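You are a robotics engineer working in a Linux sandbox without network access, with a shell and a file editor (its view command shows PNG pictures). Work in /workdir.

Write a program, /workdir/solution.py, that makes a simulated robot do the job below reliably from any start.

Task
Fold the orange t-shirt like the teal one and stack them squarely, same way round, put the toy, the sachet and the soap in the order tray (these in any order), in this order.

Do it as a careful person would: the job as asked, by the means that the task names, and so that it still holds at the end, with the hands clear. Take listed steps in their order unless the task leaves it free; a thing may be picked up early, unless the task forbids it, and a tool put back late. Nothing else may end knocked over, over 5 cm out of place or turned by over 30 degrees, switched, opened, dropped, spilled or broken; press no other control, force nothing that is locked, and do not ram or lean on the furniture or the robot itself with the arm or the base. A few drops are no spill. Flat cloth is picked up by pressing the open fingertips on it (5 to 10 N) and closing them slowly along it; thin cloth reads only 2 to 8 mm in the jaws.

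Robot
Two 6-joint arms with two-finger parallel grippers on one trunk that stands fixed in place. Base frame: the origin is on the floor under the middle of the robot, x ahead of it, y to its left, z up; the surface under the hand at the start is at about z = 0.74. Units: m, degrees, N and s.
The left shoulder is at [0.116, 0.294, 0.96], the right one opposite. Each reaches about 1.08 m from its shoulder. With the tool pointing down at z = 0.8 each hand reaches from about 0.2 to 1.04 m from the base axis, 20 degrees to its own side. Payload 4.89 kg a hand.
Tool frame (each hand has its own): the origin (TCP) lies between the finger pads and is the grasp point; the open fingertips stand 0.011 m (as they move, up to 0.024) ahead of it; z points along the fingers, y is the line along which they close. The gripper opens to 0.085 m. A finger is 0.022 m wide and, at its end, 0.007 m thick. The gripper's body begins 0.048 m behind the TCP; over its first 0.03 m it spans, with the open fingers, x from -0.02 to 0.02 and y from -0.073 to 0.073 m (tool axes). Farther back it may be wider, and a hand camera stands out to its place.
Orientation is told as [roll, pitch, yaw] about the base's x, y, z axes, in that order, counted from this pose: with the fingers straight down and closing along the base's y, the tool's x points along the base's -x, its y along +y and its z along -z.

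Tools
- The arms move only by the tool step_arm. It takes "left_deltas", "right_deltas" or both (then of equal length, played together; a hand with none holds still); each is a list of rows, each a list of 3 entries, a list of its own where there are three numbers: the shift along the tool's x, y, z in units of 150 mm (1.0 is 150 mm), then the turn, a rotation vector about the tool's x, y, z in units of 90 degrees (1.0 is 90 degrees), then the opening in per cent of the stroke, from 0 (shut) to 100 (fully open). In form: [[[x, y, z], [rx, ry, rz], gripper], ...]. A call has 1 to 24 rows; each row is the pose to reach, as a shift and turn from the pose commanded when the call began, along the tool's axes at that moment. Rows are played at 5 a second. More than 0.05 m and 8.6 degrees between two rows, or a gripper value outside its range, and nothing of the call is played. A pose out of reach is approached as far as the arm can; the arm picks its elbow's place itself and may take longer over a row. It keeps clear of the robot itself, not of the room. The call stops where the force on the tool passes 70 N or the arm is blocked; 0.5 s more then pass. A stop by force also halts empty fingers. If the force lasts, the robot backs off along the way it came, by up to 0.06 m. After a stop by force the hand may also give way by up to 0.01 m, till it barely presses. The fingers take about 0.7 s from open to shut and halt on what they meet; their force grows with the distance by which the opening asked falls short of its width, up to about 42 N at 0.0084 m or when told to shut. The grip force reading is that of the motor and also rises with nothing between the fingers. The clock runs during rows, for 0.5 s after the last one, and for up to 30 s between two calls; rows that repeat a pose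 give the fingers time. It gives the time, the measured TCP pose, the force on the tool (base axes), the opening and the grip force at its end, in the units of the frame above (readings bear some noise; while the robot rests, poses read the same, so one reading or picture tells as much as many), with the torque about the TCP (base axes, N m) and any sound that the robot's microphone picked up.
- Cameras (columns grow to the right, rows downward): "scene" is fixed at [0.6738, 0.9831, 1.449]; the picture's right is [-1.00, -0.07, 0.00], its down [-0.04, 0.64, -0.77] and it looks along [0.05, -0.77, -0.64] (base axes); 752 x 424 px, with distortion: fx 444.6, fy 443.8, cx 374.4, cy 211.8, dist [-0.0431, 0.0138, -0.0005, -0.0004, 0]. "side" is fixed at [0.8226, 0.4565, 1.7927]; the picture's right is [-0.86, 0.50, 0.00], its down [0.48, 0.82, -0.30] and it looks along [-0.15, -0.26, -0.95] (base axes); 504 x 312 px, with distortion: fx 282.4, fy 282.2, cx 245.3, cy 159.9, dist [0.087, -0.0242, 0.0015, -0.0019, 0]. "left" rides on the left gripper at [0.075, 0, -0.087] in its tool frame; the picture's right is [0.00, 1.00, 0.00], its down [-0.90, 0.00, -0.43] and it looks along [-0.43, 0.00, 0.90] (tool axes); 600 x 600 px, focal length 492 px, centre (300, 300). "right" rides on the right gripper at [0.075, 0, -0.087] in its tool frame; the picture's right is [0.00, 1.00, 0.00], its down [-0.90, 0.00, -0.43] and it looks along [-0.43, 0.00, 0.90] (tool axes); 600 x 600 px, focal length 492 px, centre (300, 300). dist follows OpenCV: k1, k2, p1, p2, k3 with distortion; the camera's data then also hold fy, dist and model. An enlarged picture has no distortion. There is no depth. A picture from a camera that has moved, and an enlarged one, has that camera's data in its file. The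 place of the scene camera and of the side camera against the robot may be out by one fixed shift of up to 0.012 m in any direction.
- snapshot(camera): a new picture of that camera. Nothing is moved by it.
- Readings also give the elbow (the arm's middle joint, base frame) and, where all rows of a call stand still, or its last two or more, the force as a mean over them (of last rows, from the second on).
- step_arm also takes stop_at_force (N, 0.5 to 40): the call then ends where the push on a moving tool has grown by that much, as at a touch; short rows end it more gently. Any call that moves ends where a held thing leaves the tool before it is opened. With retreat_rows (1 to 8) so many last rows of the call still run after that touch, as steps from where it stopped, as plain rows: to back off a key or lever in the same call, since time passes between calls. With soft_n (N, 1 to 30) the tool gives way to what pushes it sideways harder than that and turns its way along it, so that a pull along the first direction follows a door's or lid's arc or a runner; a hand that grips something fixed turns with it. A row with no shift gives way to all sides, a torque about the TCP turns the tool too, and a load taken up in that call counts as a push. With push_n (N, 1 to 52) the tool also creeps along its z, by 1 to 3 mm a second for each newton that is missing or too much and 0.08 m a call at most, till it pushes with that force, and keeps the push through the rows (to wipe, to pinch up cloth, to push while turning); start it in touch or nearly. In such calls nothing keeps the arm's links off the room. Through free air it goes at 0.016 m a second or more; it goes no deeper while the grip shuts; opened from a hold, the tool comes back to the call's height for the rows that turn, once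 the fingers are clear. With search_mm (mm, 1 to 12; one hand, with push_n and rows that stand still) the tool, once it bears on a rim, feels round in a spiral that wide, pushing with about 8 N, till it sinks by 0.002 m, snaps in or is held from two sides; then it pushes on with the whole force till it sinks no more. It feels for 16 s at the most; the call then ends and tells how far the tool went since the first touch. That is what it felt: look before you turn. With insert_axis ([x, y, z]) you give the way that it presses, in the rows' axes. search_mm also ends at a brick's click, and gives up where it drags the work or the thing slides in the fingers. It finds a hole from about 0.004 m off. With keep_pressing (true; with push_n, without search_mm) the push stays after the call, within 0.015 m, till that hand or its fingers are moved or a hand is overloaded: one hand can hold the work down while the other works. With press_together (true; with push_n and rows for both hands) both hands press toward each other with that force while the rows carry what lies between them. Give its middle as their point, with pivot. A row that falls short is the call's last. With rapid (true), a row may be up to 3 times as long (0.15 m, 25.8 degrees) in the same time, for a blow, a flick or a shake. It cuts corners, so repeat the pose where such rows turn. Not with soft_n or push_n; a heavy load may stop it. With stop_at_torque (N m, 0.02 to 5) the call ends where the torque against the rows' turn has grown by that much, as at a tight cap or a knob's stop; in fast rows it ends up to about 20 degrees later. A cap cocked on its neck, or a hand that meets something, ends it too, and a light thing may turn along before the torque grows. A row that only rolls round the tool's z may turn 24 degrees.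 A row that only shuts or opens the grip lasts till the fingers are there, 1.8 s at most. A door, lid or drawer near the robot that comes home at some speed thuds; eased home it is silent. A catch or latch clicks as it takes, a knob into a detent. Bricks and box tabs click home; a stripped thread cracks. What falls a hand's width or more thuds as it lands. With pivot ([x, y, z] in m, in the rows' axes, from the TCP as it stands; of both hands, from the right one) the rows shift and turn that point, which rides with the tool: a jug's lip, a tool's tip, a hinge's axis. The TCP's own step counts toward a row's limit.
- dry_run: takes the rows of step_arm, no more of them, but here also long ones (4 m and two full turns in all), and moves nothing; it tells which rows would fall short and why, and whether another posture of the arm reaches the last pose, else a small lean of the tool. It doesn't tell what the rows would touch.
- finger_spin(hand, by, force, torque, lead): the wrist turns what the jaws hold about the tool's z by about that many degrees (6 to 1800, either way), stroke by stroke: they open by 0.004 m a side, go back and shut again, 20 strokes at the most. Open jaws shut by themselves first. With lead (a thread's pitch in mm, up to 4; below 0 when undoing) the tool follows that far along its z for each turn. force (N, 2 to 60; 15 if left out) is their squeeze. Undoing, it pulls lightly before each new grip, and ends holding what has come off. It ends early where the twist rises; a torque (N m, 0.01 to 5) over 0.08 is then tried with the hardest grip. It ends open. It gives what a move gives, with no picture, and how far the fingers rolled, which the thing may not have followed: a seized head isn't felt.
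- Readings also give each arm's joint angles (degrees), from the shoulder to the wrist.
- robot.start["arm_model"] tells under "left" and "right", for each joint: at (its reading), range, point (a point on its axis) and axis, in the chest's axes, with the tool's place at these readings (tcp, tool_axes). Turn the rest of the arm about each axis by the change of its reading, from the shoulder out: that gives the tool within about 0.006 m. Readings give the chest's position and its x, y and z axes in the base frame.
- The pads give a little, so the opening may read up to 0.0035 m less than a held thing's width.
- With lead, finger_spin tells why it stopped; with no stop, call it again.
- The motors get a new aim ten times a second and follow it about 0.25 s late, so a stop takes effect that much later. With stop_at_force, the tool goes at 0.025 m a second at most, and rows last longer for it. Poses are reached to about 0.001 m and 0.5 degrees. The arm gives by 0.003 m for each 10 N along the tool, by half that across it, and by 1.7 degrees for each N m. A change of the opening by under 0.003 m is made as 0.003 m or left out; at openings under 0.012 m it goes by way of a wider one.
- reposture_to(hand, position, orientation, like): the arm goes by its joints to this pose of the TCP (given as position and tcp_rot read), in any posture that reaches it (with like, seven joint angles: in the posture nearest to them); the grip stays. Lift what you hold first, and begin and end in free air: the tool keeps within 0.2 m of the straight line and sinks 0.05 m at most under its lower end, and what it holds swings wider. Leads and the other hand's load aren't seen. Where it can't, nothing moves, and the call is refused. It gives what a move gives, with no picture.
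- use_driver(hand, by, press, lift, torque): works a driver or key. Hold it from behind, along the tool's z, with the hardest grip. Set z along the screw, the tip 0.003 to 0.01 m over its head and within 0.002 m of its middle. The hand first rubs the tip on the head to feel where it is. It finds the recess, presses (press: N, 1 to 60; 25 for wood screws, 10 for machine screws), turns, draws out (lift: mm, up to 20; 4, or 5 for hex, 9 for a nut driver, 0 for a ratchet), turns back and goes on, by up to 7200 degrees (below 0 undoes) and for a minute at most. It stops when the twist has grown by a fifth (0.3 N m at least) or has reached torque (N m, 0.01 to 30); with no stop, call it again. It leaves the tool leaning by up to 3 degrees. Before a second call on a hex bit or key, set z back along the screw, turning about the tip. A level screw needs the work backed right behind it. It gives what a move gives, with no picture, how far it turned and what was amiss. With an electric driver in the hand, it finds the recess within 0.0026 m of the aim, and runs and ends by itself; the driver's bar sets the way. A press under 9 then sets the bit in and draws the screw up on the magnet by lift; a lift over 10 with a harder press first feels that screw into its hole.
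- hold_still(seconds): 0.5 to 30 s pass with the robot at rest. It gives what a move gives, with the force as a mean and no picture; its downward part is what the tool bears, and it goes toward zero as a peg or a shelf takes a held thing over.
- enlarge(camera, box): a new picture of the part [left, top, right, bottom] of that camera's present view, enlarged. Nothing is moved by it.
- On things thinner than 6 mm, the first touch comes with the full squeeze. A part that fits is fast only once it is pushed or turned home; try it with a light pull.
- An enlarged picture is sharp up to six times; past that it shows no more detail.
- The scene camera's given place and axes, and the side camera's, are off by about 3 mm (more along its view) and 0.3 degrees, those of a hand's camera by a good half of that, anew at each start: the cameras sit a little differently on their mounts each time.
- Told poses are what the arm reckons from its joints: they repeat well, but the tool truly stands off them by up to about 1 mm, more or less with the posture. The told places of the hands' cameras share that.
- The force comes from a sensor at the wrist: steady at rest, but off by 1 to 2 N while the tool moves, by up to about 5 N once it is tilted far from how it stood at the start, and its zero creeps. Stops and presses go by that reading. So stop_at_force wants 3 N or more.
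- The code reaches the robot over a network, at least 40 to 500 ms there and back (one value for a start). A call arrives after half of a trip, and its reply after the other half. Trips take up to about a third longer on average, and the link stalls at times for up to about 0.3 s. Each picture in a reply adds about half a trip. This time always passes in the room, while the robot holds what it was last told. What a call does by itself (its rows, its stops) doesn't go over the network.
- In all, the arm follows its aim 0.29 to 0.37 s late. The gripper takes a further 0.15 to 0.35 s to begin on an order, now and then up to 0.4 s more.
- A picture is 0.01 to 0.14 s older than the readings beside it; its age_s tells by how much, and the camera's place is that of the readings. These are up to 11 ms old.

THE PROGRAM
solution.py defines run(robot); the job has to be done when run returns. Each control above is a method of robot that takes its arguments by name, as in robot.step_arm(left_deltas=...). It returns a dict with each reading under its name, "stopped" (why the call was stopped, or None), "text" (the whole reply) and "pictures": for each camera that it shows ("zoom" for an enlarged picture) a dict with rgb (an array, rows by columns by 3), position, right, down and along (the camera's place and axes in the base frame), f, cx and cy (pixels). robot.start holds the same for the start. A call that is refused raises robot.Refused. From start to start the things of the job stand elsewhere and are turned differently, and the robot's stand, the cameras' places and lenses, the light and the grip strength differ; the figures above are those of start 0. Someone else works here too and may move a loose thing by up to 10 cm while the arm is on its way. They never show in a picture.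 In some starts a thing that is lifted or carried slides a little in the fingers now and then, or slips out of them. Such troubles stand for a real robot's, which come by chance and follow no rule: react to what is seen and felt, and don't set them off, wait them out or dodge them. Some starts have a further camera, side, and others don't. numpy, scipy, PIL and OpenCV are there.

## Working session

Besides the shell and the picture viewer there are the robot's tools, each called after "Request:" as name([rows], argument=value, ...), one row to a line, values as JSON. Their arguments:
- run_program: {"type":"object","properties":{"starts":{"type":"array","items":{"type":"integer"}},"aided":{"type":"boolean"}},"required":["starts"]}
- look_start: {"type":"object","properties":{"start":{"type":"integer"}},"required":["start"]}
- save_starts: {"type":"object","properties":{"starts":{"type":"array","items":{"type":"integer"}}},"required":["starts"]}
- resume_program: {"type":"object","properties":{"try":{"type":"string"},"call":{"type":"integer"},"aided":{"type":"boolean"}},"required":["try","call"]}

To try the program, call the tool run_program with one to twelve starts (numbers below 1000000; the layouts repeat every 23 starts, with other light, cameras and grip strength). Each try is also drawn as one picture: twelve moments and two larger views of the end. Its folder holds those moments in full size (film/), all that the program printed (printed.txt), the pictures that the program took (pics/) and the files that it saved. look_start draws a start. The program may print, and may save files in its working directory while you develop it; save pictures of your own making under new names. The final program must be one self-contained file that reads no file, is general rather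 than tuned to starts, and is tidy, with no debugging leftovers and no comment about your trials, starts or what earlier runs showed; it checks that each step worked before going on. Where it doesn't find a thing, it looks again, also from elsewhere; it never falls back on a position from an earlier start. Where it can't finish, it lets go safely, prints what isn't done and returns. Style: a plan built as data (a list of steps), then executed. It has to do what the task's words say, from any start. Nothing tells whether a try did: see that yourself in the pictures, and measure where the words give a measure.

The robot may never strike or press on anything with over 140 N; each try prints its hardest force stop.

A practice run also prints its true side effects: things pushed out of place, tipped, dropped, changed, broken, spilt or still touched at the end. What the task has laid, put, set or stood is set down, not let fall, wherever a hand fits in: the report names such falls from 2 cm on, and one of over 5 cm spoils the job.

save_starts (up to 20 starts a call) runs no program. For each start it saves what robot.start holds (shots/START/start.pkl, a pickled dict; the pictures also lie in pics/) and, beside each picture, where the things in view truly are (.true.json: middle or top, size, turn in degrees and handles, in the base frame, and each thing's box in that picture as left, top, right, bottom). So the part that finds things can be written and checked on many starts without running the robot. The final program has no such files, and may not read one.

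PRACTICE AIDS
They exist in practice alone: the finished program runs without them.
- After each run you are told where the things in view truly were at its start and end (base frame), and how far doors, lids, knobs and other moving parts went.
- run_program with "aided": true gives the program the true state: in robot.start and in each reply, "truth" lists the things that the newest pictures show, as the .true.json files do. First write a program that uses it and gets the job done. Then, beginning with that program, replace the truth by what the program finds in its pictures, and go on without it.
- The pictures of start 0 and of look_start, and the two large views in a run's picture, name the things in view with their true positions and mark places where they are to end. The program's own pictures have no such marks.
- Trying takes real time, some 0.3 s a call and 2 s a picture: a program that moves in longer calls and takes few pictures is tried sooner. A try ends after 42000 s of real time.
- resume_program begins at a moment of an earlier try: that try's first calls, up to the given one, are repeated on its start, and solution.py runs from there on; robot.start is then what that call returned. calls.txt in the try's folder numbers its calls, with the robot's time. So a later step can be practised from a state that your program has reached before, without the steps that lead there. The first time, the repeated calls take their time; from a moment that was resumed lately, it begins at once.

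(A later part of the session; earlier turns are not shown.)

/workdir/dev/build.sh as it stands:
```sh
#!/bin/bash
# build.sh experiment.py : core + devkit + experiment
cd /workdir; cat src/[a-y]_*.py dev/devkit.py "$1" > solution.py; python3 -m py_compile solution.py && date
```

```bash
cd /workdir && cat src/f_fold.py src/g_things.py src/h_plan.py
```

```text
# ---------------------------------------------------------------- folding and stacking

HEM_BITE, FOLD_BITE = 0.028, 0.03
HEM_BEYOND = 0.008
CUFF_SLACK = 0.03


def along_far_fold(cloth, frame):
    """The frame set on the far fold at the hem, as it lies, and how far that fold strays from a straight line."""
    run, _ = frame.read(cloth.rim)
    origin, along, stray = cloth.side(frame.origin, frame.along, frame.out, run.min() + 0.05, run.max() - 0.07)
    frame = Frame(origin, along, -across(along))
    run, reach = frame.read(cloth.rim)
    frame.origin = frame.place(run[reach > -0.08].min(), 0.0)
    return frame, stray


def lies_ready(job):
    """Whether the shirt lies on its front, straight, with the far side folded in as far as it should be."""
    if job.frame is None:
        return False
    cloth = job.cloth = look_at_shirt(job)
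    frame, stray = along_far_fold(cloth, job.frame)
    collar = cloth.collar(frame.along)
    cuff = frame.read(cloth.farthest(-frame.out))
    hem = frame.read(cloth.farthest(-frame.out - frame.along))
    log("READY stray", stray, "collar", None if collar is None else np.array(frame.read(collar)).T.ravel(), "cuff", np.array(cuff), "hem", np.array(hem), "moved", np.array(job.frame.read(frame.origin)), "turn", wrap(bearing(frame.along) - bearing(job.frame.along)))
    if collar is None or cloth.print_area() > 2e-4:
        return False
    runs, reaches_ = frame.read(collar)
    job.frame, job.half = frame, -reaches_.mean()
    return (stray < 0.02 and abs(runs.mean() - LENGTH) < 0.025 and np.ptp(runs) < 0.035 and abs(job.half - FOLD_HALF) < 0.018
            and abs(cuff[1] + job.half + CUFF_HALF) < 0.04 and abs(hem[1] + FOLD_HALF + HEM_HALF) < 0.04 and abs(hem[0]) < 0.045)


def corner_pinch(cloth, direction, tilt):
    """A pinch at the corner that stands out most in a direction."""
    point = cloth.farthest(direction)
    tips = [tip for tip in cloth.tips() if np.linalg.norm(tip.point - point) < 0.015]
    point, out = (tips[0].point, tips[0].out) if tips else (point, unit(direction))
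    return CornerPinch(point, out, 0.015 if tilt == 0 else 0.017, 38.0, tilt)


def take_at(arms, choices, turn=0.0):
    """Takes the cloth with the first pair of pinches that the arms can reach."""
    for pinches in choices:
        if plan_pinches(pinches, {h: turn for h in HANDS}):
            return take(arms, pinches, 3)
    raise Trouble("the edges of the shirt cannot be reached")


def read_grips(frame, hold):
    """Run and reach of each hand's grip."""
    return (dict(zip(HANDS, both)) for both in frame.read(np.array([hold.grips[h] for h in HANDS])))


def fold_near_side(job):
    """Draws the shirt smooth and toward the robot by its near cuff and hem corner, then folds that side in."""
    cloth, frame = job.cloth, job.frame
    hold = take_at(job.arms, ({"left": corner_pinch(cloth, 0.2 * frame.along - frame.out, tilt),
                               "right": corner_pinch(cloth, -frame.along - frame.out, tilt)} for tilt in (25, 0)))
    runs, grips = read_grips(frame, hold)
    runs["right"] = min(runs["right"], 0.018)
    fold = -np.clip(2 * job.half, 0.2, 0.208) - 0.005
    shift = max(0.04, frame.place(0.0, fold)[0] - max(job.edge + 0.055, 0.505))
    hold.carry(*({h: at(frame.place(runs[h], grips[h] - drawn), TABLE + height) for h in HANDS}
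                 for drawn, height in ((0.008, 0.016), (shift, 0.02))), step=0.03)
    flap = {h: fold - grips[h] for h in HANDS}
    slack, rest = {"left": CUFF_SLACK, "right": 0.004}, {"left": 0.018, "right": 0.008}

    def folded(part, height):
        return {h: at(frame.place(runs[h], fold - shift + part * flap[h] - max(part, 0.0) * slack[h]),
                      TABLE + rest[h] + height * flap[h]) for h in HANDS}

    hold.carry(folded(-0.6, 0.5), folded(0.0, 0.75), folded(0.55, 0.52), folded(0.9, 0.18), folded(1.0, 0.0), step=0.035, lean=-30 * frame.out)
    hold.let_go(0.012 * frame.out)
    log("NEAR fold", fold, "shift", shift)


def lies_square(job, height, length):
    """Whether the shirt lies with two straight sides, as wide as the pile and of this length; sets the frame in its middle."""
    cloth = job.cloth = look_at_shirt(job, height)
    frame = job.frame
    run, _ = frame.read(cloth.rim)
    far, near = (cloth.side(frame.origin, frame.along, out, run.min() + 0.04, run.max() - 0.06) for out in (frame.out, -frame.out))
    along = unit(far[1] + near[1])
    frame = Frame((far[0] + near[0]) / 2, along, -across(along))
    run, reach = frame.read(cloth.rim)
    frame.origin = frame.place((run.min() + run.max()) / 2, 0.0)
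    widths = np.array([np.subtract(*sides_near(cloth, frame, end)) @ frame.out for end in (-along, along)])
    log("SQUARE length", np.ptp(run), "widths", widths, "all", np.ptp(reach), "stray", far[2], near[2], "fill", cloth.area / (np.ptp(run) * np.ptp(reach)), "at", frame.origin, bearing(along), "collar", None if cloth.collar(along) is None else np.array(frame.read(cloth.collar(along))).T.ravel())
    square = (abs(np.ptp(run) - length) < 0.03 and np.abs(widths - 2 * FOLD_HALF).max() < 0.028 and np.ptp(reach) < 0.245
              and max(far[2], near[2]) < 0.018 and cloth.area > 0.8 * np.ptp(run) * np.ptp(reach) and cloth.print_area() < 2e-4)
    if square:
        job.frame, job.length = frame, np.ptp(run)
    return square


def lies_as_strip(job):
    return lies_square(job, 0.008, LENGTH + 0.012)


def lies_as_packet(job):
    return lies_square(job, 0.014, LENGTH / 2)


def sides_near(cloth, frame, end):
    """The points of the far and of the near side that stand out most, a little way from one end."""
    band = cloth.rim[np.abs(cloth.rim @ end - (cloth.rim @ end).max() + 0.06) < 0.03]
    return band[np.argmax(band @ frame.out)], band[np.argmin(band @ frame.out)]


def end_pinches(cloth, frame, far_hand, bite, thickness, tilt):
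    """Pinches of the end that lies opposite the collar, a little way in from its two sides."""
    far, near = sides_near(cloth, frame, -frame.along)
    return {far_hand: EdgePinch(cloth, far - 0.028 * frame.out, -frame.along, bite, thickness, tilt),
            OTHER[far_hand]: EdgePinch(cloth, near + 0.028 * frame.out, -frame.along, bite, thickness, tilt)}


def fold_in_half(job):
    """Takes the strip by its hem and lays the hem on the collar."""
    cloth, frame = job.cloth, job.frame
    collar = cloth.collar(frame.along)
    goal = (job.length / 2 - 0.008 if collar is None else frame.read(collar)[0].mean()) + HEM_BEYOND - HEM_BITE + 0.003
    hold = take_at(job.arms, (end_pinches(cloth, frame, "right", HEM_BITE, 0.004, tilt) for tilt in (20, 6, 0, -8)))
    runs, grips = read_grips(frame, hold)
    aside = frame.read(sum(sides_near(cloth, frame, frame.along)) / 2)[1] - np.mean(list(grips.values()))

    def station(part, height):
        return {h: at(frame.place(runs[h] + part * (goal - runs[h]), grips[h] + part * aside), TABLE + height) for h in HANDS}

    hold.carry(station(0.02, 0.035), station(0.2, 0.12), station(0.5, 0.17), station(0.78, 0.125), station(0.95, 0.055), station(1.0, 0.018),
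               step=0.04, lean=UPRIGHT)
    hold.let_go(0.012 * frame.along)


def stack(job):
    """Takes the packet by its fold, turns it while it hangs and lays it on the pile with its other face up."""
    cloth, frame = job.cloth, job.frame
    find_pile(job)
    pile, turn = job.pile, wrap(bearing(job.pile.along) - bearing(-frame.along))
    hold = take_at(job.arms, (end_pinches(cloth, frame, "left", FOLD_BITE, 0.009, tilt) for tilt in (10, 20, 0)), turn)
    runs, grips = read_grips(frame, hold)
    hang, top = job.length / 2 - np.mean(list(runs.values())), PILE_TOP - TABLE

    def station(where, ahead, height):
        return {h: at(where.place(runs[h] + ahead, grips[h]), TABLE + height) for h in HANDS}

    hold.carry(station(frame, 0.0, 0.035), station(frame, 0.2 * hang, 0.55 * hang), station(frame, 0.6 * hang, hang + top + 0.02),
               step=0.04, lean=UPRIGHT)
    yaws = {h: hold.yaws[h] + turn for h in HANDS}
    lead = next((lead for lead in np.arange(0.04, -0.02, -0.005)
                 if ways_to_hold(station(pile, hang + lead, top + hang + 0.03), yaws, hold.wishes, hold.wishes)), -0.02)
    target, job.near_pile = Frame(pile.place(min(lead, 0.0) - 0.006, 0.0), pile.along, pile.out), True
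    hold.swing_to(station(pile, hang + lead, top + hang + 0.03), {h: turn for h in HANDS}, step=0.04)
    log("SEEN", job.arms.picture("scene")["f"])
    hold.carry(station(target, hang + 0.005, top + hang - 0.015), station(target, 0.6 * hang, top + 0.65 * hang),
               station(target, 0.3 * hang, top + 0.38 * hang), station(target, 0.1 * hang, top + 0.16 * hang),
               station(target, 0.0, top + 0.012), step=0.03)
    hold.let_go(-0.04 * pile.along)


def lies_on_pile(job):
    """Whether the shirt covers the pile edge to edge, with the picture on its front showing."""
    if not job.near_pile:
        return False
    cloth = look_at_pile(job)
    if cloth.rim is None:
        return False
    run, reach = job.pile.read(cloth.rim)
    edges = np.array([[-run.min(), -reach.min()], [run.max(), reach.max()]])
    teal = np.sum(coloured(cloth.rgb, "teal") & ~cloth.mask) * cloth.grid.cell ** 2
    log("STACKED run", run.min(), run.max(), "reach", reach.min(), reach.max(), "size", edges.sum(0), "fill", cloth.area / np.prod(edges.sum(0)), "teal", teal, "print", cloth.print_area() * 1e4, job.arms.picture("scene")["f"])
    return (np.abs(edges - PILE_HALF).max() < 0.027 and np.abs(edges.mean(0) - PILE_HALF).max() < 0.016
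            and cloth.area > 0.78 * np.prod(edges.sum(0)) and teal < 0.009 and cloth.print_area() > 0.002)


# ---------------------------------------------------------------- small things into the tray

# Where in the tray each of the goods is wanted, from its middle: away from the robot, and to the left.
GOODS = {"soap": (0.034, -0.003), "sachet": (-0.035, 0.034), "toy": (-0.028, -0.041)}
TRAY_FLOOR = 0.004
TRAY_HALF = 0.072
CARRY_HEIGHT = 0.046
GRIP_HEIGHT = 0.005


class Tray:
    """The order tray; its first axis is the one that points away from the robot."""

    def __init__(self, box, heading):
        self.centre, self.heading = box.centre, heading + wrap(box.yaw - heading, 90)
        self.axes = np.array([way(self.heading), across(way(self.heading))])

    def inside(self, points):
        return (np.asarray(points) - self.centre) @ self.axes.T

    def outside(self, place):
        return self.centre + np.asarray(place) @ self.axes

    def holds(self, box):
        return box is not None and np.abs(self.inside(box.corners())).max() < TRAY_HALF + 0.008

    def free_place(self, name, wish, others):
        """The place nearest to the wish with room for a thing and for the fingers at its sides."""
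        grid = Grid((-0.1, -0.1), (0.1, 0.1), 0.001)
        free = (np.abs(grid.xy).max(2) < TRAY_HALF).astype(np.uint8)
        for box in others:
            cv2.fillConvexPoly(free, grid.index(self.inside(box.corners()))[:, ::-1].round().astype(np.int32), 0)
        room = ndimage.distance_transform_edt(free) * grid.cell
        length, width = SHAPES[name][:2]
        run, aside = np.abs(np.mgrid[-40:41, -40:41]) * grid.cell
        shape = (run <= length / 2) & (aside <= width / 2) | (run <= 0.02) & (aside <= width / 2 + 0.008)
        room = cv2.erode(room.astype(np.float32), shape.astype(np.uint8))
        score = np.minimum(room, 0.006) - 0.03 * np.linalg.norm(grid.xy - wish, axis=2)
        return grid.place(np.unravel_index(np.argmax(score), grid.shape))


def lean_for(xy, yaw, least=0.0):
    """The least lean with which the left hand reaches down to a place, and how far behind it the fingers grip."""
    for lean in np.arange(least, 46.0, 2.5):
        behind = 0.017 * np.clip((lean - 10) / 15, 0, 1)
        axes, tips = tool(yaw, lean), at(xy - behind * way(yaw), TABLE + 0.01)
        if all(reaches("left", tips - 0.022 * axes[:, 2] + rise * UP, axes) for rise in (0.0, CARRY_HEIGHT)):
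            break
    return lean, behind


def survey_tray(job):
    """Looks into the tray; returns the footprints of the goods that lie in it."""
    box, picture = measure(job.arms, "tray", 0.30, job.tray.centre if job.tray else None)
    job.tray = Tray(box, job.tray.heading if job.tray else outward("left", box.centre))
    boxes = {name: find_box(picture, name, 0.5, TABLE + TRAY_FLOOR) for name in GOODS}
    return {name: box for name, box in boxes.items() if job.tray.holds(box)}


def hover_over(job, name, lean, behind):
    """Brings the open hand over a thing, following it if it has moved; returns its middle, its heading and tool axes."""
    arms, box = job.arms, search(job.arms, name, job.tray.centre - vec(0.15, 0.0))
    for _ in range(5):
        ahead = outward("left", box.centre)
        yaw = ahead + wrap(box.yaw - ahead, 180)
        axes = tool(yaw, lean_for(box.centre, yaw, lean)[0])
        spot = box.centre - behind * way(yaw)
        arms.hurry({"left": [(tcp_over(at(spot, TABLE + 0.085), axes, 100), axes, 100)]})
        seen = find_box(arms.picture("left"), name, 0.3)
        if seen and np.linalg.norm(seen.centre - box.centre) < 0.012 and abs(wrap(seen.yaw - yaw, 180)) < 8:
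            yaw += wrap(seen.yaw - yaw, 180)
            return seen.centre, yaw, tool(yaw, lean_for(box.centre, yaw, lean)[0])
        box = seen or search(arms, name, box.centre)
    raise Trouble("the %s does not stay in view" % name)


def squeezes(arms, force=1.0):
    """Whether the left hand holds one of the goods."""
    return arms.width["left"] > 0.01 and arms.reply["left_grasp_force"] > force


def pick_up(job, name, lean, behind):
    """Grips a thing no harder than needed and lifts it; returns where its near bottom edge is in tool axes."""
    arms, (length, width) = job.arms, SHAPES[name][:2]
    centre, yaw, axes = hover_over(job, name, lean, behind)
    low = tcp_over(at(centre - behind * way(yaw), TABLE + GRIP_HEIGHT), axes, 100 * width / STROKE)
    job.way_back = (low, axes)
    arms.move({"left": [(low + 0.03 * UP, axes, 100 * (width + 0.013) / STROKE, 4), (None, None, None, 2)]})
    if arms.move({"left": [(low,)]}, stop_at_force=6):
        raise Trouble("the fingers met something beside the %s" % name)
    for asked in np.arange(width - 0.003, 0.012, -0.0035):
        arms.move({"left": [(None, None, 100 * asked / STROKE)]})
        if squeezes(arms, 6.0):
            arms.move({"left": [(low + CARRY_HEIGHT * UP, None, None, 3)]})
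            break
    if not squeezes(arms) or arms.position["left"][2] < low[2] + CARRY_HEIGHT / 2:
        raise Trouble("the %s did not come up" % name)
    return axes.T @ (at(centre - length / 2 * way(yaw), TABLE) - low)


def put_back(job):
    """Brings the thing that the left hand holds back to where it was taken."""
    arms, (low, axes) = job.arms, job.way_back
    arms.move({"left": [(at(arms.position["left"], low[2] + CARRY_HEIGHT),), (low + CARRY_HEIGHT * UP, axes)]}, step=0.03)
    arms.move({"left": [(low + 0.001 * UP,)]}, stop_at_force=4)


def set_down(job, name, place, lean, heel):
    """Carries the held thing low over the rim and lowers it to the tray's floor."""
    arms, tray = job.arms, job.tray
    axes = tool(tray.heading, lean)
    low = at(tray.outside(place - vec(SHAPES[name][0] / 2, 0.0)), TABLE + TRAY_FLOOR + 0.001) - axes @ heel
    arms.move({"left": [(low + (CARRY_HEIGHT - TRAY_FLOOR) * UP, axes)]}, step=0.03)
    if not squeezes(arms):
        raise Trouble("the %s slipped out of the fingers" % name)
    arms.move({"left": [(low,)]}, stop_at_force=4)
    if arms.position["left"][2] > low[2] + 0.012:
        raise Trouble("the %s met something on its way into the tray" % name)
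    open_hands(arms, ["left"])


def put_in_tray(job, name):
    job.arms.hurry({"right": park(job, "right")})
    inside = survey_tray(job)
    if name not in inside:
        place = job.tray.free_place(name, vec(*GOODS[name]), inside.values())
        lean, behind = lean_for(job.tray.outside(place), job.tray.heading)
        log("PLACE", name, place, lean, behind, job.tray.centre, job.tray.heading, list(inside))
        set_down(job, name, place, lean, pick_up(job, name, min(lean, 10.0), behind))


def lies_in_tray(job, name):
    return name in survey_tray(job)


# ---------------------------------------------------------------- the plan

Step = namedtuple("Step", "words act check needs_last tries")


class Job:
    """The arms, and what has been found out about the scene."""

    def __init__(self, robot):
        self.arms = Arms(robot)
        self.mishaps = (Trouble, robot.Refused)
        self.edge, self.near, self.left = 0.42, 0.48, 0.12      # the free part of the table, until it is measured
        self.pile = self.tray = self.cloth = self.frame = None
        self.half = self.length = self.way_back = None
        self.tried, self.near_pile = [], False


def build_plan():
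    shirt = [
        Step("find the teal shirt", find_room, lambda job: job.pile is not None, False, 3),
        Step("lay the orange shirt on its front and fold its far side in", lay_out, lies_ready, True, 20),
        Step("fold its near side in", fold_near_side, lies_as_strip, True, 5),
        Step("fold it in half", fold_in_half, lies_as_packet, True, 5),
        Step("stack it on the teal shirt", stack, lies_on_pile, True, 4),
    ]
    goods = [Step("put the %s in the tray" % name, partial(put_in_tray, name=name), partial(lies_in_tray, name=name), False, 8)
             for name in GOODS]
    return shirt + goods


def let_go_safely(job):
    """Sets down whatever the hands hold and draws them back."""
    arms = job.arms
    try:
        if any(arms.position[h][2] > PILE_TOP + 0.06 for h in holders(arms)):
            lay_in_lane(job)
        elif squeezes(arms) and not holders(arms):
            put_back(job)
    except job.mishaps as trouble:
        print("while letting go: %s" % trouble)
    open_hands(arms)


def worked(job, step):
    try:
        return step.check(job)
    except job.mishaps as trouble:
        print("%s: %s" % (step.words, trouble))
        log("CHECK", trouble)
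        return False


def execute(job, plan):
    """Does and checks step after step; after a failure it goes on from the last result that holds. Returns what isn't done."""
    tries, done, index = [step.tries for step in plan], [False] * len(plan), 0
    while index < len(plan):
        step = plan[index]
        if tries[index] == 0 or step.needs_last and not done[index - 1]:
            index += 1
            continue
        tries[index] -= 1
        log("STEP", index, step.words)
        try:
            step.act(job)
        except job.mishaps as trouble:
            print("%s: %s" % (step.words, trouble))
            log("TROUBLE", trouble)
            let_go_safely(job)
        done[index] = worked(job, step)
        if done[index]:
            index += 1
        elif tries[index]:
            while plan[index].needs_last and not worked(job, plan[index - 1]):
                index -= 1
                done[index] = False
    return [step.words for step, finished in zip(plan, done) if not finished]


def run(robot):
    job = Job(robot)
    undone = execute(job, build_plan())
    job.arms.hurry({h: park(job, h) for h in HANDS})
    print("not done: " + "; ".join(undone) if undone else "all done")
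```

```bash
cd /workdir && dev/build.sh dev/e9.py && tail -20 solution.py
```

```text
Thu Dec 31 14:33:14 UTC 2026
        for t in self.truth or []:
            if t['name'] == name: return t
    def say(self):
        t = self.thing()
        if t: log('   TRUTH', t.get('own_corners'), 'neck', t.get('neck'), 'open', t.get('lies_open'), 'top', t.get('top_z'))
_run = run; _drape = drape; _ready = lies_ready; _plan = build_plan; N = [0]
def drape(job, hold, turns):
    global DRAG_SKEW, TAUT, SHAKE
    k = (START * 3 + N[0] * 5) % 8; N[0] += 1
    DRAG_SKEW, TAUT, SHAKE = (4.0, 9.0)[k % 2], (0.009, 0.023)[k // 2 % 2], k // 4 == 1
    log('VARIANT', DRAG_SKEW, TAUT, SHAKE)
    _drape(job, hold, turns)
def lies_ready(job):
    _ready(job); return N[0] >= 4
def build_plan():
    p = _plan()[:2]; p[1] = p[1]._replace(tries=5); return p
def run(robot):
    try: _run(Logged(robot))
    except Exception:
        log(traceback.format_exc()); print('EXC')
```

Request:
run_program(starts=[46,47,48,49,50,51,52,53,54,55,56,57], aided=true)

```text
start 46: the program ran to its end; ended at 197 s after 79 calls; force stops 0; side effects: none; picture: runs/014_start46/film.png
truly, at the start (base frame, m): orange t-shirt middle [0.605, 0.025, 0.765], its own corners (two of the hem, then the upper outer ends) [[0.521, 0.04, 0.742], [0.597, -0.007, 0.754], [0.602, 0.127, 0.741], [0.576, -0.044, 0.741]], the middle of its top edge [0.686, 0.099, 0.743], 19% lying open; toy middle [0.784, 0.342, 0.753], turned 2.0 degrees; order tray top [0.928, 0.478, 0.744], turned -66.0 degrees; sachet middle [0.765, 0.548, 0.749], turned 30.0 degrees; soap middle [0.777, 0.44, 0.751], turned -22.0 degrees; folded teal t-shirt middle [0.56, 0.447, 0.771], turned -87.0 degrees; folded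 grey t-shirt middle [0.565, 0.454, 0.75], turned -90.0 degrees; green shorts middle [0.669, 0.82, 0.774], its own corners (two of the hem, then the upper outer ends) [[0.621, 0.831, 0.741], [0.627, 0.712, 0.741], [0.736, 0.7, 0.744], [0.761, 0.849, 0.743]], the middle of its top edge [0.69, 0.744, 0.741], 18% lying open
truly, at the end (base frame, m): orange t-shirt middle [0.718, -0.118, 0.747], its own corners (two of the hem, then the upper outer ends) [[0.802, -0.355, 0.743], [0.595, -0.306, 0.742], [0.477, -0.034, 0.741], [0.709, -0.002, 0.753]], the middle of its top edge [0.737, 0.087, 0.742], 69% lying open; toy middle [0.784, 0.342, 0.753], turned 2.0 degrees; order tray top [0.928, 0.478, 0.744], turned -66.0 degrees; sachet middle [0.765, 0.548, 0.749], turned 30.0 degrees; soap middle [0.777, 0.44, 0.751], turned -22.0 degrees; folded teal t-shirt middle [0.56, 0.447, 0.771], turned -87.0 degrees; folded grey t-shirt middle [0.565, 0.454, 0.75], turned -90.0 degrees
not done: lay the orange shirt on its front and fold its far side in

start 47: the program ran to its end; ended at 179 s after 78 calls; force stops 0; side effects: none; picture: runs/014_start47/film.png
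truly, at the start (base frame, m): orange t-shirt middle [0.77, -0.067, 0.765], its own corners (two of the hem, then the upper outer ends) [[0.684, -0.07, 0.742], [0.769, -0.1, 0.754], [0.744, 0.032, 0.741], [0.757, -0.14, 0.741]], the middle of its top edge [0.833, 0.023, 0.743], 19% lying open; toy middle [0.916, 0.184, 0.753], turned 28.0 degrees; order tray top [1.086, 0.224, 0.744], turned -107.0 degrees; sachet middle [0.966, 0.386, 0.749], turned -8.0 degrees; soap middle [0.921, 0.301, 0.751], turned 6.0 degrees; folded teal t-shirt middle [0.719, 0.271, 0.771], turned -87.0 degrees; folded grey t-shirt middle [0.724, 0.278, 0.75], turned -90.0 degrees; green shorts middle [0.819, 0.67, 0.774], its own corners (two of the hem, then the upper outer ends) [[0.771, 0.681, 0.741], [0.777, 0.562, 0.741], [0.886, 0.55, 0.744], [0.911, 0.699, 0.743]], the middle of its top edge [0.84, 0.594, 0.741], 18% lying open
truly, at the end (base frame, m): orange t-shirt middle [0.852, -0.134, 0.746], its own corners (two of the hem, then the upper outer ends) [[0.715, -0.371, 0.758], [0.923, -0.38, 0.746], [0.835, -0.012, 0.748], [0.626, -0.027, 0.747]], the middle of its top edge [0.893, 0.073, 0.742], 73% lying open; toy middle [0.916, 0.184, 0.753], turned 28.0 degrees; order tray top [1.086, 0.224, 0.744], turned -107.0 degrees; sachet middle [0.966, 0.386, 0.749], turned -8.0 degrees; soap middle [0.921, 0.301, 0.751], turned 6.0 degrees; folded teal t-shirt middle [0.719, 0.271, 0.771], turned -87.0 degrees; folded grey t-shirt middle [0.724, 0.278, 0.75], turned -90.0 degrees
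all done

start 48: the program ran to its end; ended at 171 s after 69 calls; force stops 0; side effects: none; picture: runs/014_start48/film.png
truly, at the start (base frame, m): orange t-shirt middle [0.468, -0.082, 0.765], its own corners (two of the hem, then the upper outer ends) [[0.386, -0.056, 0.742], [0.456, -0.113, 0.754], [0.478, 0.02, 0.741], [0.43, -0.147, 0.741]], the middle of its top edge [0.558, -0.02, 0.743], 19% lying open; toy middle [0.589, 0.243, 0.753], turned 0.0 degrees; order tray top [0.755, 0.271, 0.744], turned -114.0 degrees; sachet middle [0.585, 0.435, 0.749], turned 36.0 degrees; soap middle [0.588, 0.339, 0.751], turned 7.0 degrees; folded teal t-shirt middle [0.38, 0.31, 0.771], turned -90.0 degrees; folded grey t-shirt middle [0.386, 0.316, 0.75], turned -93.0 degrees; green shorts middle [0.469, 0.72, 0.774], its own corners (two of the hem, then the upper outer ends) [[0.421, 0.731, 0.741], [0.427, 0.612, 0.741], [0.536, 0.6, 0.744], [0.561, 0.749, 0.743]], the middle of its top edge [0.49, 0.644, 0.741], 18% lying open; order tray middle [0.755, 0.271, 0.757], turned -114.0 degrees
truly, at the end (base frame, m): orange t-shirt middle [0.734, -0.162, 0.747], its own corners (two of the hem, then the upper outer ends) [[0.47, -0.171, 0.745], [0.607, 0.047, 0.75], [0.899, 0.018, 0.758], [0.685, -0.315, 0.756]], the middle of its top edge [0.91, -0.265, 0.751], 74% lying open; toy middle [0.589, 0.243, 0.753], turned 0.0 degrees; order tray top [0.755, 0.271, 0.744], turned -114.0 degrees; sachet middle [0.585, 0.435, 0.749], turned 36.0 degrees; soap middle [0.588, 0.339, 0.751], turned 7.0 degrees; folded teal t-shirt middle [0.38, 0.31, 0.771], turned -90.0 degrees; folded grey t-shirt middle [0.386, 0.316, 0.75], turned -93.0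 degrees; order tray middle [0.755, 0.271, 0.757], turned -114.0 degrees
not done: lay the orange shirt on its front and fold its far side in

start 49: the program ran to its end; ended at 160 s after 74 calls; force stops 0; side effects: none; picture: runs/014_start49/film.png
truly, at the start (base frame, m): orange t-shirt middle [0.808, -0.077, 0.765], its own corners (two of the hem, then the upper outer ends) [[0.724, -0.09, 0.742], [0.811, -0.109, 0.754], [0.771, 0.019, 0.741], [0.804, -0.151, 0.741]], the middle of its top edge [0.86, 0.02, 0.743], 19% lying open; toy middle [0.907, 0.207, 0.753], turned -1.0 degrees; order tray top [1.079, 0.301, 0.744], turned -84.0 degrees; sachet middle [0.867, 0.378, 0.749], turned -4.0 degrees; soap middle [0.864, 0.286, 0.751], turned 5.0 degrees; folded teal t-shirt middle [0.662, 0.285, 0.771], turned -88.0 degrees; folded grey t-shirt middle [0.667, 0.291, 0.75], turned -90.0 degrees; green shorts middle [0.769, 0.67, 0.774], its own corners (two of the hem, then the upper outer ends) [[0.721, 0.681, 0.741], [0.727, 0.562, 0.741], [0.836, 0.55, 0.744], [0.861, 0.699, 0.743]], the middle of its top edge [0.79, 0.594, 0.741], 18% lying open
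truly, at the end (base frame, m): orange t-shirt middle [0.801, -0.122, 0.746], its own corners (two of the hem, then the upper outer ends) [[0.658, -0.353, 0.749], [0.866, -0.359, 0.747], [0.781, -0.001, 0.75], [0.565, -0.009, 0.743]], the middle of its top edge [0.84, 0.083, 0.742], 72% lying open; toy middle [0.907, 0.207, 0.753], turned -1.0 degrees; order tray top [1.079, 0.301, 0.744], turned -84.0 degrees; sachet middle [0.867, 0.378, 0.749], turned -4.0 degrees; soap middle [0.864, 0.286, 0.751], turned 5.0 degrees; folded teal t-shirt middle [0.662, 0.285, 0.771], turned -88.0 degrees; folded grey t-shirt middle [0.667, 0.291, 0.75], turned -90.0 degrees
all done

start 50: the program ran to its end; ended at 201 s after 78 calls; force stops 0; side effects: none; picture: runs/014_start50/film.png
truly, at the start (base frame, m): orange t-shirt middle [0.64, -0.134, 0.765], its own corners (two of the hem, then the upper outer ends) [[0.556, -0.118, 0.742], [0.632, -0.166, 0.754], [0.637, -0.032, 0.741], [0.611, -0.203, 0.741]], the middle of its top edge [0.722, -0.061, 0.743], 19% lying open; toy middle [0.722, 0.21, 0.753], turned 26.0 degrees; order tray top [0.89, 0.237, 0.744], turned -107.0 degrees; sachet middle [0.751, 0.405, 0.749], turned 23.0 degrees; soap middle [0.749, 0.301, 0.751], turned 0.0 degrees; folded teal t-shirt middle [0.526, 0.256, 0.771], turned -85.0 degrees; folded grey t-shirt middle [0.531, 0.263, 0.75], turned -88.0 degrees; green shorts middle [0.619, 0.67, 0.774], its own corners (two of the hem, then the upper outer ends) [[0.571, 0.681, 0.741], [0.577, 0.562, 0.741], [0.686, 0.55, 0.744], [0.711, 0.699, 0.743]], the middle of its top edge [0.64, 0.594, 0.741], 18% lying open
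truly, at the end (base frame, m): orange t-shirt middle [0.724, -0.15, 0.745], its own corners (two of the hem, then the upper outer ends) [[0.579, -0.391, 0.749], [0.784, -0.39, 0.746], [0.707, -0.033, 0.747], [0.488, -0.024, 0.742]], the middle of its top edge [0.767, 0.061, 0.742], 75% lying open; toy middle [0.722, 0.21, 0.753], turned 26.0 degrees; order tray top [0.89, 0.237, 0.744], turned -107.0 degrees; sachet middle [0.751, 0.405, 0.749], turned 23.0 degrees; soap middle [0.749, 0.301, 0.751], turned 0.0 degrees; folded teal t-shirt middle [0.526, 0.256, 0.771], turned -85.0 degrees; folded grey t-shirt middle [0.531, 0.263, 0.75], turned -88.0 degrees
all done

start 51: the program ran to its end; ended at 167 s after 75 calls; force stops 0; side effects: none; picture: runs/014_start51/film.png
truly, at the start (base frame, m): orange t-shirt middle [0.556, -0.116, 0.765], its own corners (two of the hem, then the upper outer ends) [[0.476, -0.086, 0.742], [0.542, -0.146, 0.754], [0.572, -0.016, 0.741], [0.515, -0.179, 0.741]], the middle of its top edge [0.65, -0.059, 0.743], 19% lying open; toy middle [0.607, 0.177, 0.753], turned -7.0 degrees; order tray top [0.786, 0.297, 0.744], turned -116.0 degrees; sachet middle [0.633, 0.379, 0.749], turned -4.0 degrees; soap middle [0.627, 0.299, 0.751], turned 2.0 degrees; folded teal t-shirt middle [0.436, 0.333, 0.771], turned -85.0 degrees; green shorts middle [0.519, 0.67, 0.774], its own corners (two of the hem, then the upper outer ends) [[0.471, 0.681, 0.741], [0.477, 0.562, 0.741], [0.586, 0.55, 0.744], [0.611, 0.699, 0.743]], the middle of its top edge [0.54, 0.594, 0.741], 18% lying open; folded grey t-shirt middle [0.442, 0.339, 0.75], turned -87.0 degrees; order tray middle [0.786, 0.297, 0.757],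 turned -116.0 degrees
truly, at the end (base frame, m): orange t-shirt middle [0.729, -0.125, 0.748], its own corners (two of the hem, then the upper outer ends) [[0.784, -0.361, 0.753], [0.618, -0.354, 0.742], [0.493, -0.026, 0.741], [0.707, -0.004, 0.75]], the middle of its top edge [0.75, 0.08, 0.742], 69% lying open; toy middle [0.607, 0.177, 0.753], turned -7.0 degrees; order tray top [0.786, 0.297, 0.744], turned -116.0 degrees; sachet middle [0.633, 0.379, 0.749], turned -4.0 degrees; soap middle [0.627, 0.299, 0.751], turned 2.0 degrees; folded teal t-shirt middle [0.436, 0.333, 0.771], turned -85.0 degrees; folded grey t-shirt middle [0.442, 0.339, 0.75], turned -87.0 degrees; order tray middle [0.786, 0.297, 0.757], turned -116.0 degrees
not done: lay the orange shirt on its front and fold its far side in

start 52: the program ran to its end; ended at 174 s after 77 calls; force stops 0; side effects: none; picture: runs/014_start52/film.png
truly, at the start (base frame, m): orange t-shirt middle [0.739, 0.023, 0.765], its own corners (two of the hem, then the upper outer ends) [[0.661, -0.013, 0.742], [0.751, -0.008, 0.754], [0.678, 0.105, 0.741], [0.755, -0.05, 0.741]], the middle of its top edge [0.763, 0.13, 0.743], 19% lying open; toy middle [0.839, 0.334, 0.753], turned 9.0 degrees; order tray top [0.994, 0.351, 0.744], turned -72.0 degrees; sachet middle [0.867, 0.554, 0.749], turned -9.0 degrees; soap middle [0.844, 0.436, 0.751], turned 4.0 degrees; folded teal t-shirt middle [0.631, 0.452, 0.771], turned -95.0 degrees; folded grey t-shirt middle [0.637, 0.458, 0.75], turned -97.0 degrees
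truly, at the end (base frame, m): orange t-shirt middle [0.765, -0.12, 0.747], its own corners (two of the hem, then the upper outer ends) [[0.82, -0.363, 0.761], [0.693, -0.334, 0.742], [0.523, -0.005, 0.741], [0.749, -0.003, 0.754]], the middle of its top edge [0.79, 0.087, 0.742], 70% lying open; toy middle [0.839, 0.334, 0.753], turned 9.0 degrees; order tray top [0.994, 0.351, 0.744], turned -72.0 degrees; sachet middle [0.867, 0.554, 0.749], turned -9.0 degrees; soap middle [0.844, 0.436, 0.751], turned 4.0 degrees; folded teal t-shirt middle [0.631, 0.452, 0.771], turned -95.0 degrees; folded grey t-shirt middle [0.637, 0.458, 0.75], turned -97.0 degrees
all done

start 53: the program ran to its end; ended at 173 s after 76 calls; force stops 0; side effects: none; picture: runs/014_start53/film.png
truly, at the start (base frame, m): orange t-shirt middle [0.576, -0.153, 0.765], its own corners (two of the hem, then the upper outer ends) [[0.492, -0.169, 0.742], [0.581, -0.185, 0.754], [0.537, -0.059, 0.741], [0.574, -0.227, 0.741]], the middle of its top edge [0.626, -0.055, 0.743], 19% lying open; toy middle [0.721, 0.229, 0.753], turned -8.0 degrees; order tray top [0.866, 0.219, 0.744], turned -79.0 degrees; sachet middle [0.742, 0.382, 0.749], turned 3.0 degrees; soap middle [0.714, 0.3, 0.751], turned 2.0 degrees; folded teal t-shirt middle [0.536, 0.317, 0.771], turned -86.0 degrees; folded grey t-shirt middle [0.541, 0.324, 0.75], turned -88.0 degrees; green shorts middle [0.619, 0.67, 0.774], its own corners (two of the hem, then the upper outer ends) [[0.571, 0.681, 0.741], [0.577, 0.562, 0.741], [0.686, 0.55, 0.744], [0.711, 0.699, 0.743]], the middle of its top edge [0.64, 0.594, 0.741], 18% lying open
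truly, at the end (base frame, m): orange t-shirt middle [0.723, -0.121, 0.747], its own corners (two of the hem, then the upper outer ends) [[0.576, -0.349, 0.745], [0.793, -0.363, 0.746], [0.707, 0.003, 0.748], [0.487, -0.01, 0.741]], the middle of its top edge [0.764, 0.079, 0.742], 72% lying open; toy middle [0.721, 0.229, 0.753], turned -8.0 degrees; order tray top [0.866, 0.219, 0.744], turned -79.0 degrees; sachet middle [0.742, 0.382, 0.749], turned 3.0 degrees; soap middle [0.714, 0.3, 0.751], turned 2.0 degrees; folded teal t-shirt middle [0.536, 0.317, 0.771], turned -86.0 degrees; folded grey t-shirt middle [0.541, 0.324, 0.75], turned -88.0 degrees
all done

start 54: the program ran to its end; ended at 185 s after 74 calls; force stops 0; side effects: none; picture: runs/014_start54/film.png
truly, at the start (base frame, m): orange t-shirt middle [0.643, -0.033, 0.765], its own corners (two of the hem, then the upper outer ends) [[0.557, -0.035, 0.742], [0.641, -0.066, 0.754], [0.62, 0.066, 0.741], [0.628, -0.107, 0.741]], the middle of its top edge [0.708, 0.055, 0.743], 19% lying open; toy middle [0.752, 0.283, 0.753], turned 23.0 degrees; order tray top [0.907, 0.387, 0.744], turned -79.0 degrees; sachet middle [0.726, 0.464, 0.749], turned 3.0 degrees; soap middle [0.737, 0.387, 0.751], turned -8.0 degrees; folded teal t-shirt middle [0.544, 0.359, 0.771], turned -89.0 degrees; folded grey t-shirt middle [0.55, 0.365, 0.75], turned -92.0 degrees
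truly, at the end (base frame, m): orange t-shirt middle [0.73, -0.169, 0.746], its own corners (two of the hem, then the upper outer ends) [[0.547, 0.053, 0.742], [0.455, -0.24, 0.746], [0.69, -0.305, 0.769], [0.919, 0.022, 0.741]], the middle of its top edge [0.922, -0.266, 0.742], 78% lying open; toy middle [0.752, 0.283, 0.753], turned 23.0 degrees; order tray top [0.907, 0.387, 0.744], turned -79.0 degrees; sachet middle [0.726, 0.464, 0.749], turned 3.0 degrees; soap middle [0.737, 0.387, 0.751], turned -8.0 degrees; folded teal t-shirt middle [0.544, 0.359, 0.771], turned -89.0 degrees; folded grey t-shirt middle [0.55, 0.365, 0.75], turned -92.0 degrees
not done: lay the orange shirt on its front and fold its far side in

start 55: the program ran to its end; ended at 193 s after 78 calls; force stops 0; side effects: none; picture: runs/014_start55/film.png
truly, at the start (base frame, m): orange t-shirt middle [0.707, -0.064, 0.765], its own corners (two of the hem, then the upper outer ends) [[0.621, -0.066, 0.742], [0.705, -0.097, 0.754], [0.683, 0.036, 0.741], [0.692, -0.137, 0.741]], the middle of its top edge [0.772, 0.025, 0.743], 19% lying open; toy middle [0.78, 0.206, 0.753], turned -17.0 degrees; order tray top [0.954, 0.251, 0.744], turned -54.0 degrees; sachet middle [0.786, 0.376, 0.749], turned 3.0 degrees; soap middle [0.77, 0.304, 0.751], turned -5.0 degrees; folded teal t-shirt middle [0.582, 0.292, 0.771], turned -91.0 degrees; folded grey t-shirt middle [0.588, 0.298, 0.75], turned -94.0 degrees; green shorts middle [0.669, 0.67, 0.774], its own corners (two of the hem, then the upper outer ends) [[0.621, 0.681, 0.741], [0.627, 0.562, 0.741], [0.736, 0.55, 0.744], [0.761, 0.699, 0.743]], the middle of its top edge [0.69, 0.594, 0.741], 18%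 lying open
truly, at the end (base frame, m): orange t-shirt middle [0.714, -0.111, 0.746], its own corners (two of the hem, then the upper outer ends) [[0.557, -0.34, 0.742], [0.782, -0.357, 0.747], [0.707, 0.003, 0.749], [0.479, 0.011, 0.741]], the middle of its top edge [0.757, 0.091, 0.742], 74% lying open; toy middle [0.78, 0.206, 0.753], turned -17.0 degrees; order tray top [0.954, 0.251, 0.744], turned -54.0 degrees; sachet middle [0.786, 0.376, 0.749], turned 3.0 degrees; soap middle [0.77, 0.304, 0.751], turned -5.0 degrees; folded teal t-shirt middle [0.582, 0.292, 0.771], turned -91.0 degrees; folded grey t-shirt middle [0.588, 0.298, 0.75], turned -94.0 degrees
all done

start 56: the program ran to its end; ended at 178 s after 77 calls; force stops 0; side effects: none; picture: runs/014_start56/film.png
truly, at the start (base frame, m): orange t-shirt middle [0.738, -0.022, 0.765], its own corners (two of the hem, then the upper outer ends) [[0.654, -0.003, 0.742], [0.728, -0.054, 0.754], [0.74, 0.08, 0.741], [0.706, -0.09, 0.741]], the middle of its top edge [0.823, 0.047, 0.743], 19% lying open; toy middle [0.827, 0.261, 0.753], turned 3.0 degrees; order tray top [0.985, 0.29, 0.744], turned -86.0 degrees; sachet middle [0.822, 0.414, 0.749], turned 29.0 degrees; soap middle [0.841, 0.322, 0.751], turned 0.0 degrees; green shorts middle [0.719, 0.72, 0.774], its own corners (two of the hem, then the upper outer ends) [[0.671, 0.731, 0.741], [0.676, 0.612, 0.741], [0.786, 0.6, 0.744], [0.811, 0.749, 0.743]], the middle of its top edge [0.74, 0.644, 0.741], 18% lying open
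truly, at the end (base frame, m): orange t-shirt middle [0.76, -0.111, 0.746], its own corners (two of the hem, then the upper outer ends) [[0.606, -0.33, 0.743], [0.827, -0.359, 0.746], [0.747, 0.005, 0.748], [0.525, 0.008, 0.741]], the middle of its top edge [0.803, 0.094, 0.742], 73% lying open; toy middle [0.827, 0.261, 0.753], turned 3.0 degrees; order tray top [0.985, 0.29, 0.744], turned -86.0 degrees; sachet middle [0.822, 0.414, 0.749], turned 29.0 degrees; soap middle [0.841, 0.322, 0.751], turned 0.0 degrees; folded teal t-shirt middle [0.628, 0.29, 0.771], turned -91.0 degrees; folded grey t-shirt middle [0.633, 0.296, 0.75], turned -94.0 degrees
all done

start 57: the program ran to its end; ended at 194 s after 72 calls; force stops 0; side effects: none; picture: runs/014_start57/film.png
truly, at the start (base frame, m): orange t-shirt middle [0.671, 0.003, 0.765], its own corners (two of the hem, then the upper outer ends) [[0.589, 0.029, 0.742], [0.659, -0.028, 0.754], [0.681, 0.105, 0.741], [0.633, -0.062, 0.741]], the middle of its top edge [0.761, 0.065, 0.743], 19% lying open; toy middle [0.77, 0.266, 0.753], turned 9.0 degrees; order tray top [0.929, 0.287, 0.744], turned -75.0 degrees; sachet middle [0.814, 0.442, 0.749], turned -3.0 degrees; soap middle [0.77, 0.352, 0.751], turned -3.0 degrees; folded teal t-shirt middle [0.58, 0.357, 0.771], turned -87.0 degrees; folded grey t-shirt middle [0.585, 0.364, 0.75], turned -90.0 degrees; green shorts middle [0.669, 0.72, 0.774], its own corners (two of the hem, then the upper outer ends) [[0.621, 0.731, 0.741], [0.627, 0.612, 0.741], [0.736, 0.6, 0.744], [0.761, 0.749, 0.743]], the middle of its top edge [0.69, 0.644, 0.741], 18% lying open
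truly, at the end (base frame, m): orange t-shirt middle [0.695, -0.226, 0.747], its own corners (two of the hem, then the upper outer ends) [[0.911, -0.03, 0.751], [0.589, 0.034, 0.742], [0.417, -0.302, 0.742], [0.827, -0.376, 0.745]], the middle of its top edge [0.659, -0.393, 0.745], 77% lying open; toy middle [0.77, 0.266, 0.753], turned 9.0 degrees; order tray top [0.929, 0.287, 0.744], turned -75.0 degrees; sachet middle [0.814, 0.442, 0.749], turned -3.0 degrees; soap middle [0.77, 0.352, 0.751], turned -3.0 degrees; folded teal t-shirt middle [0.58, 0.357, 0.771], turned -87.0 degrees; folded grey t-shirt middle [0.585, 0.364, 0.75], turned -90.0 degrees
not done: lay the orange shirt on its front and fold its far side in
```

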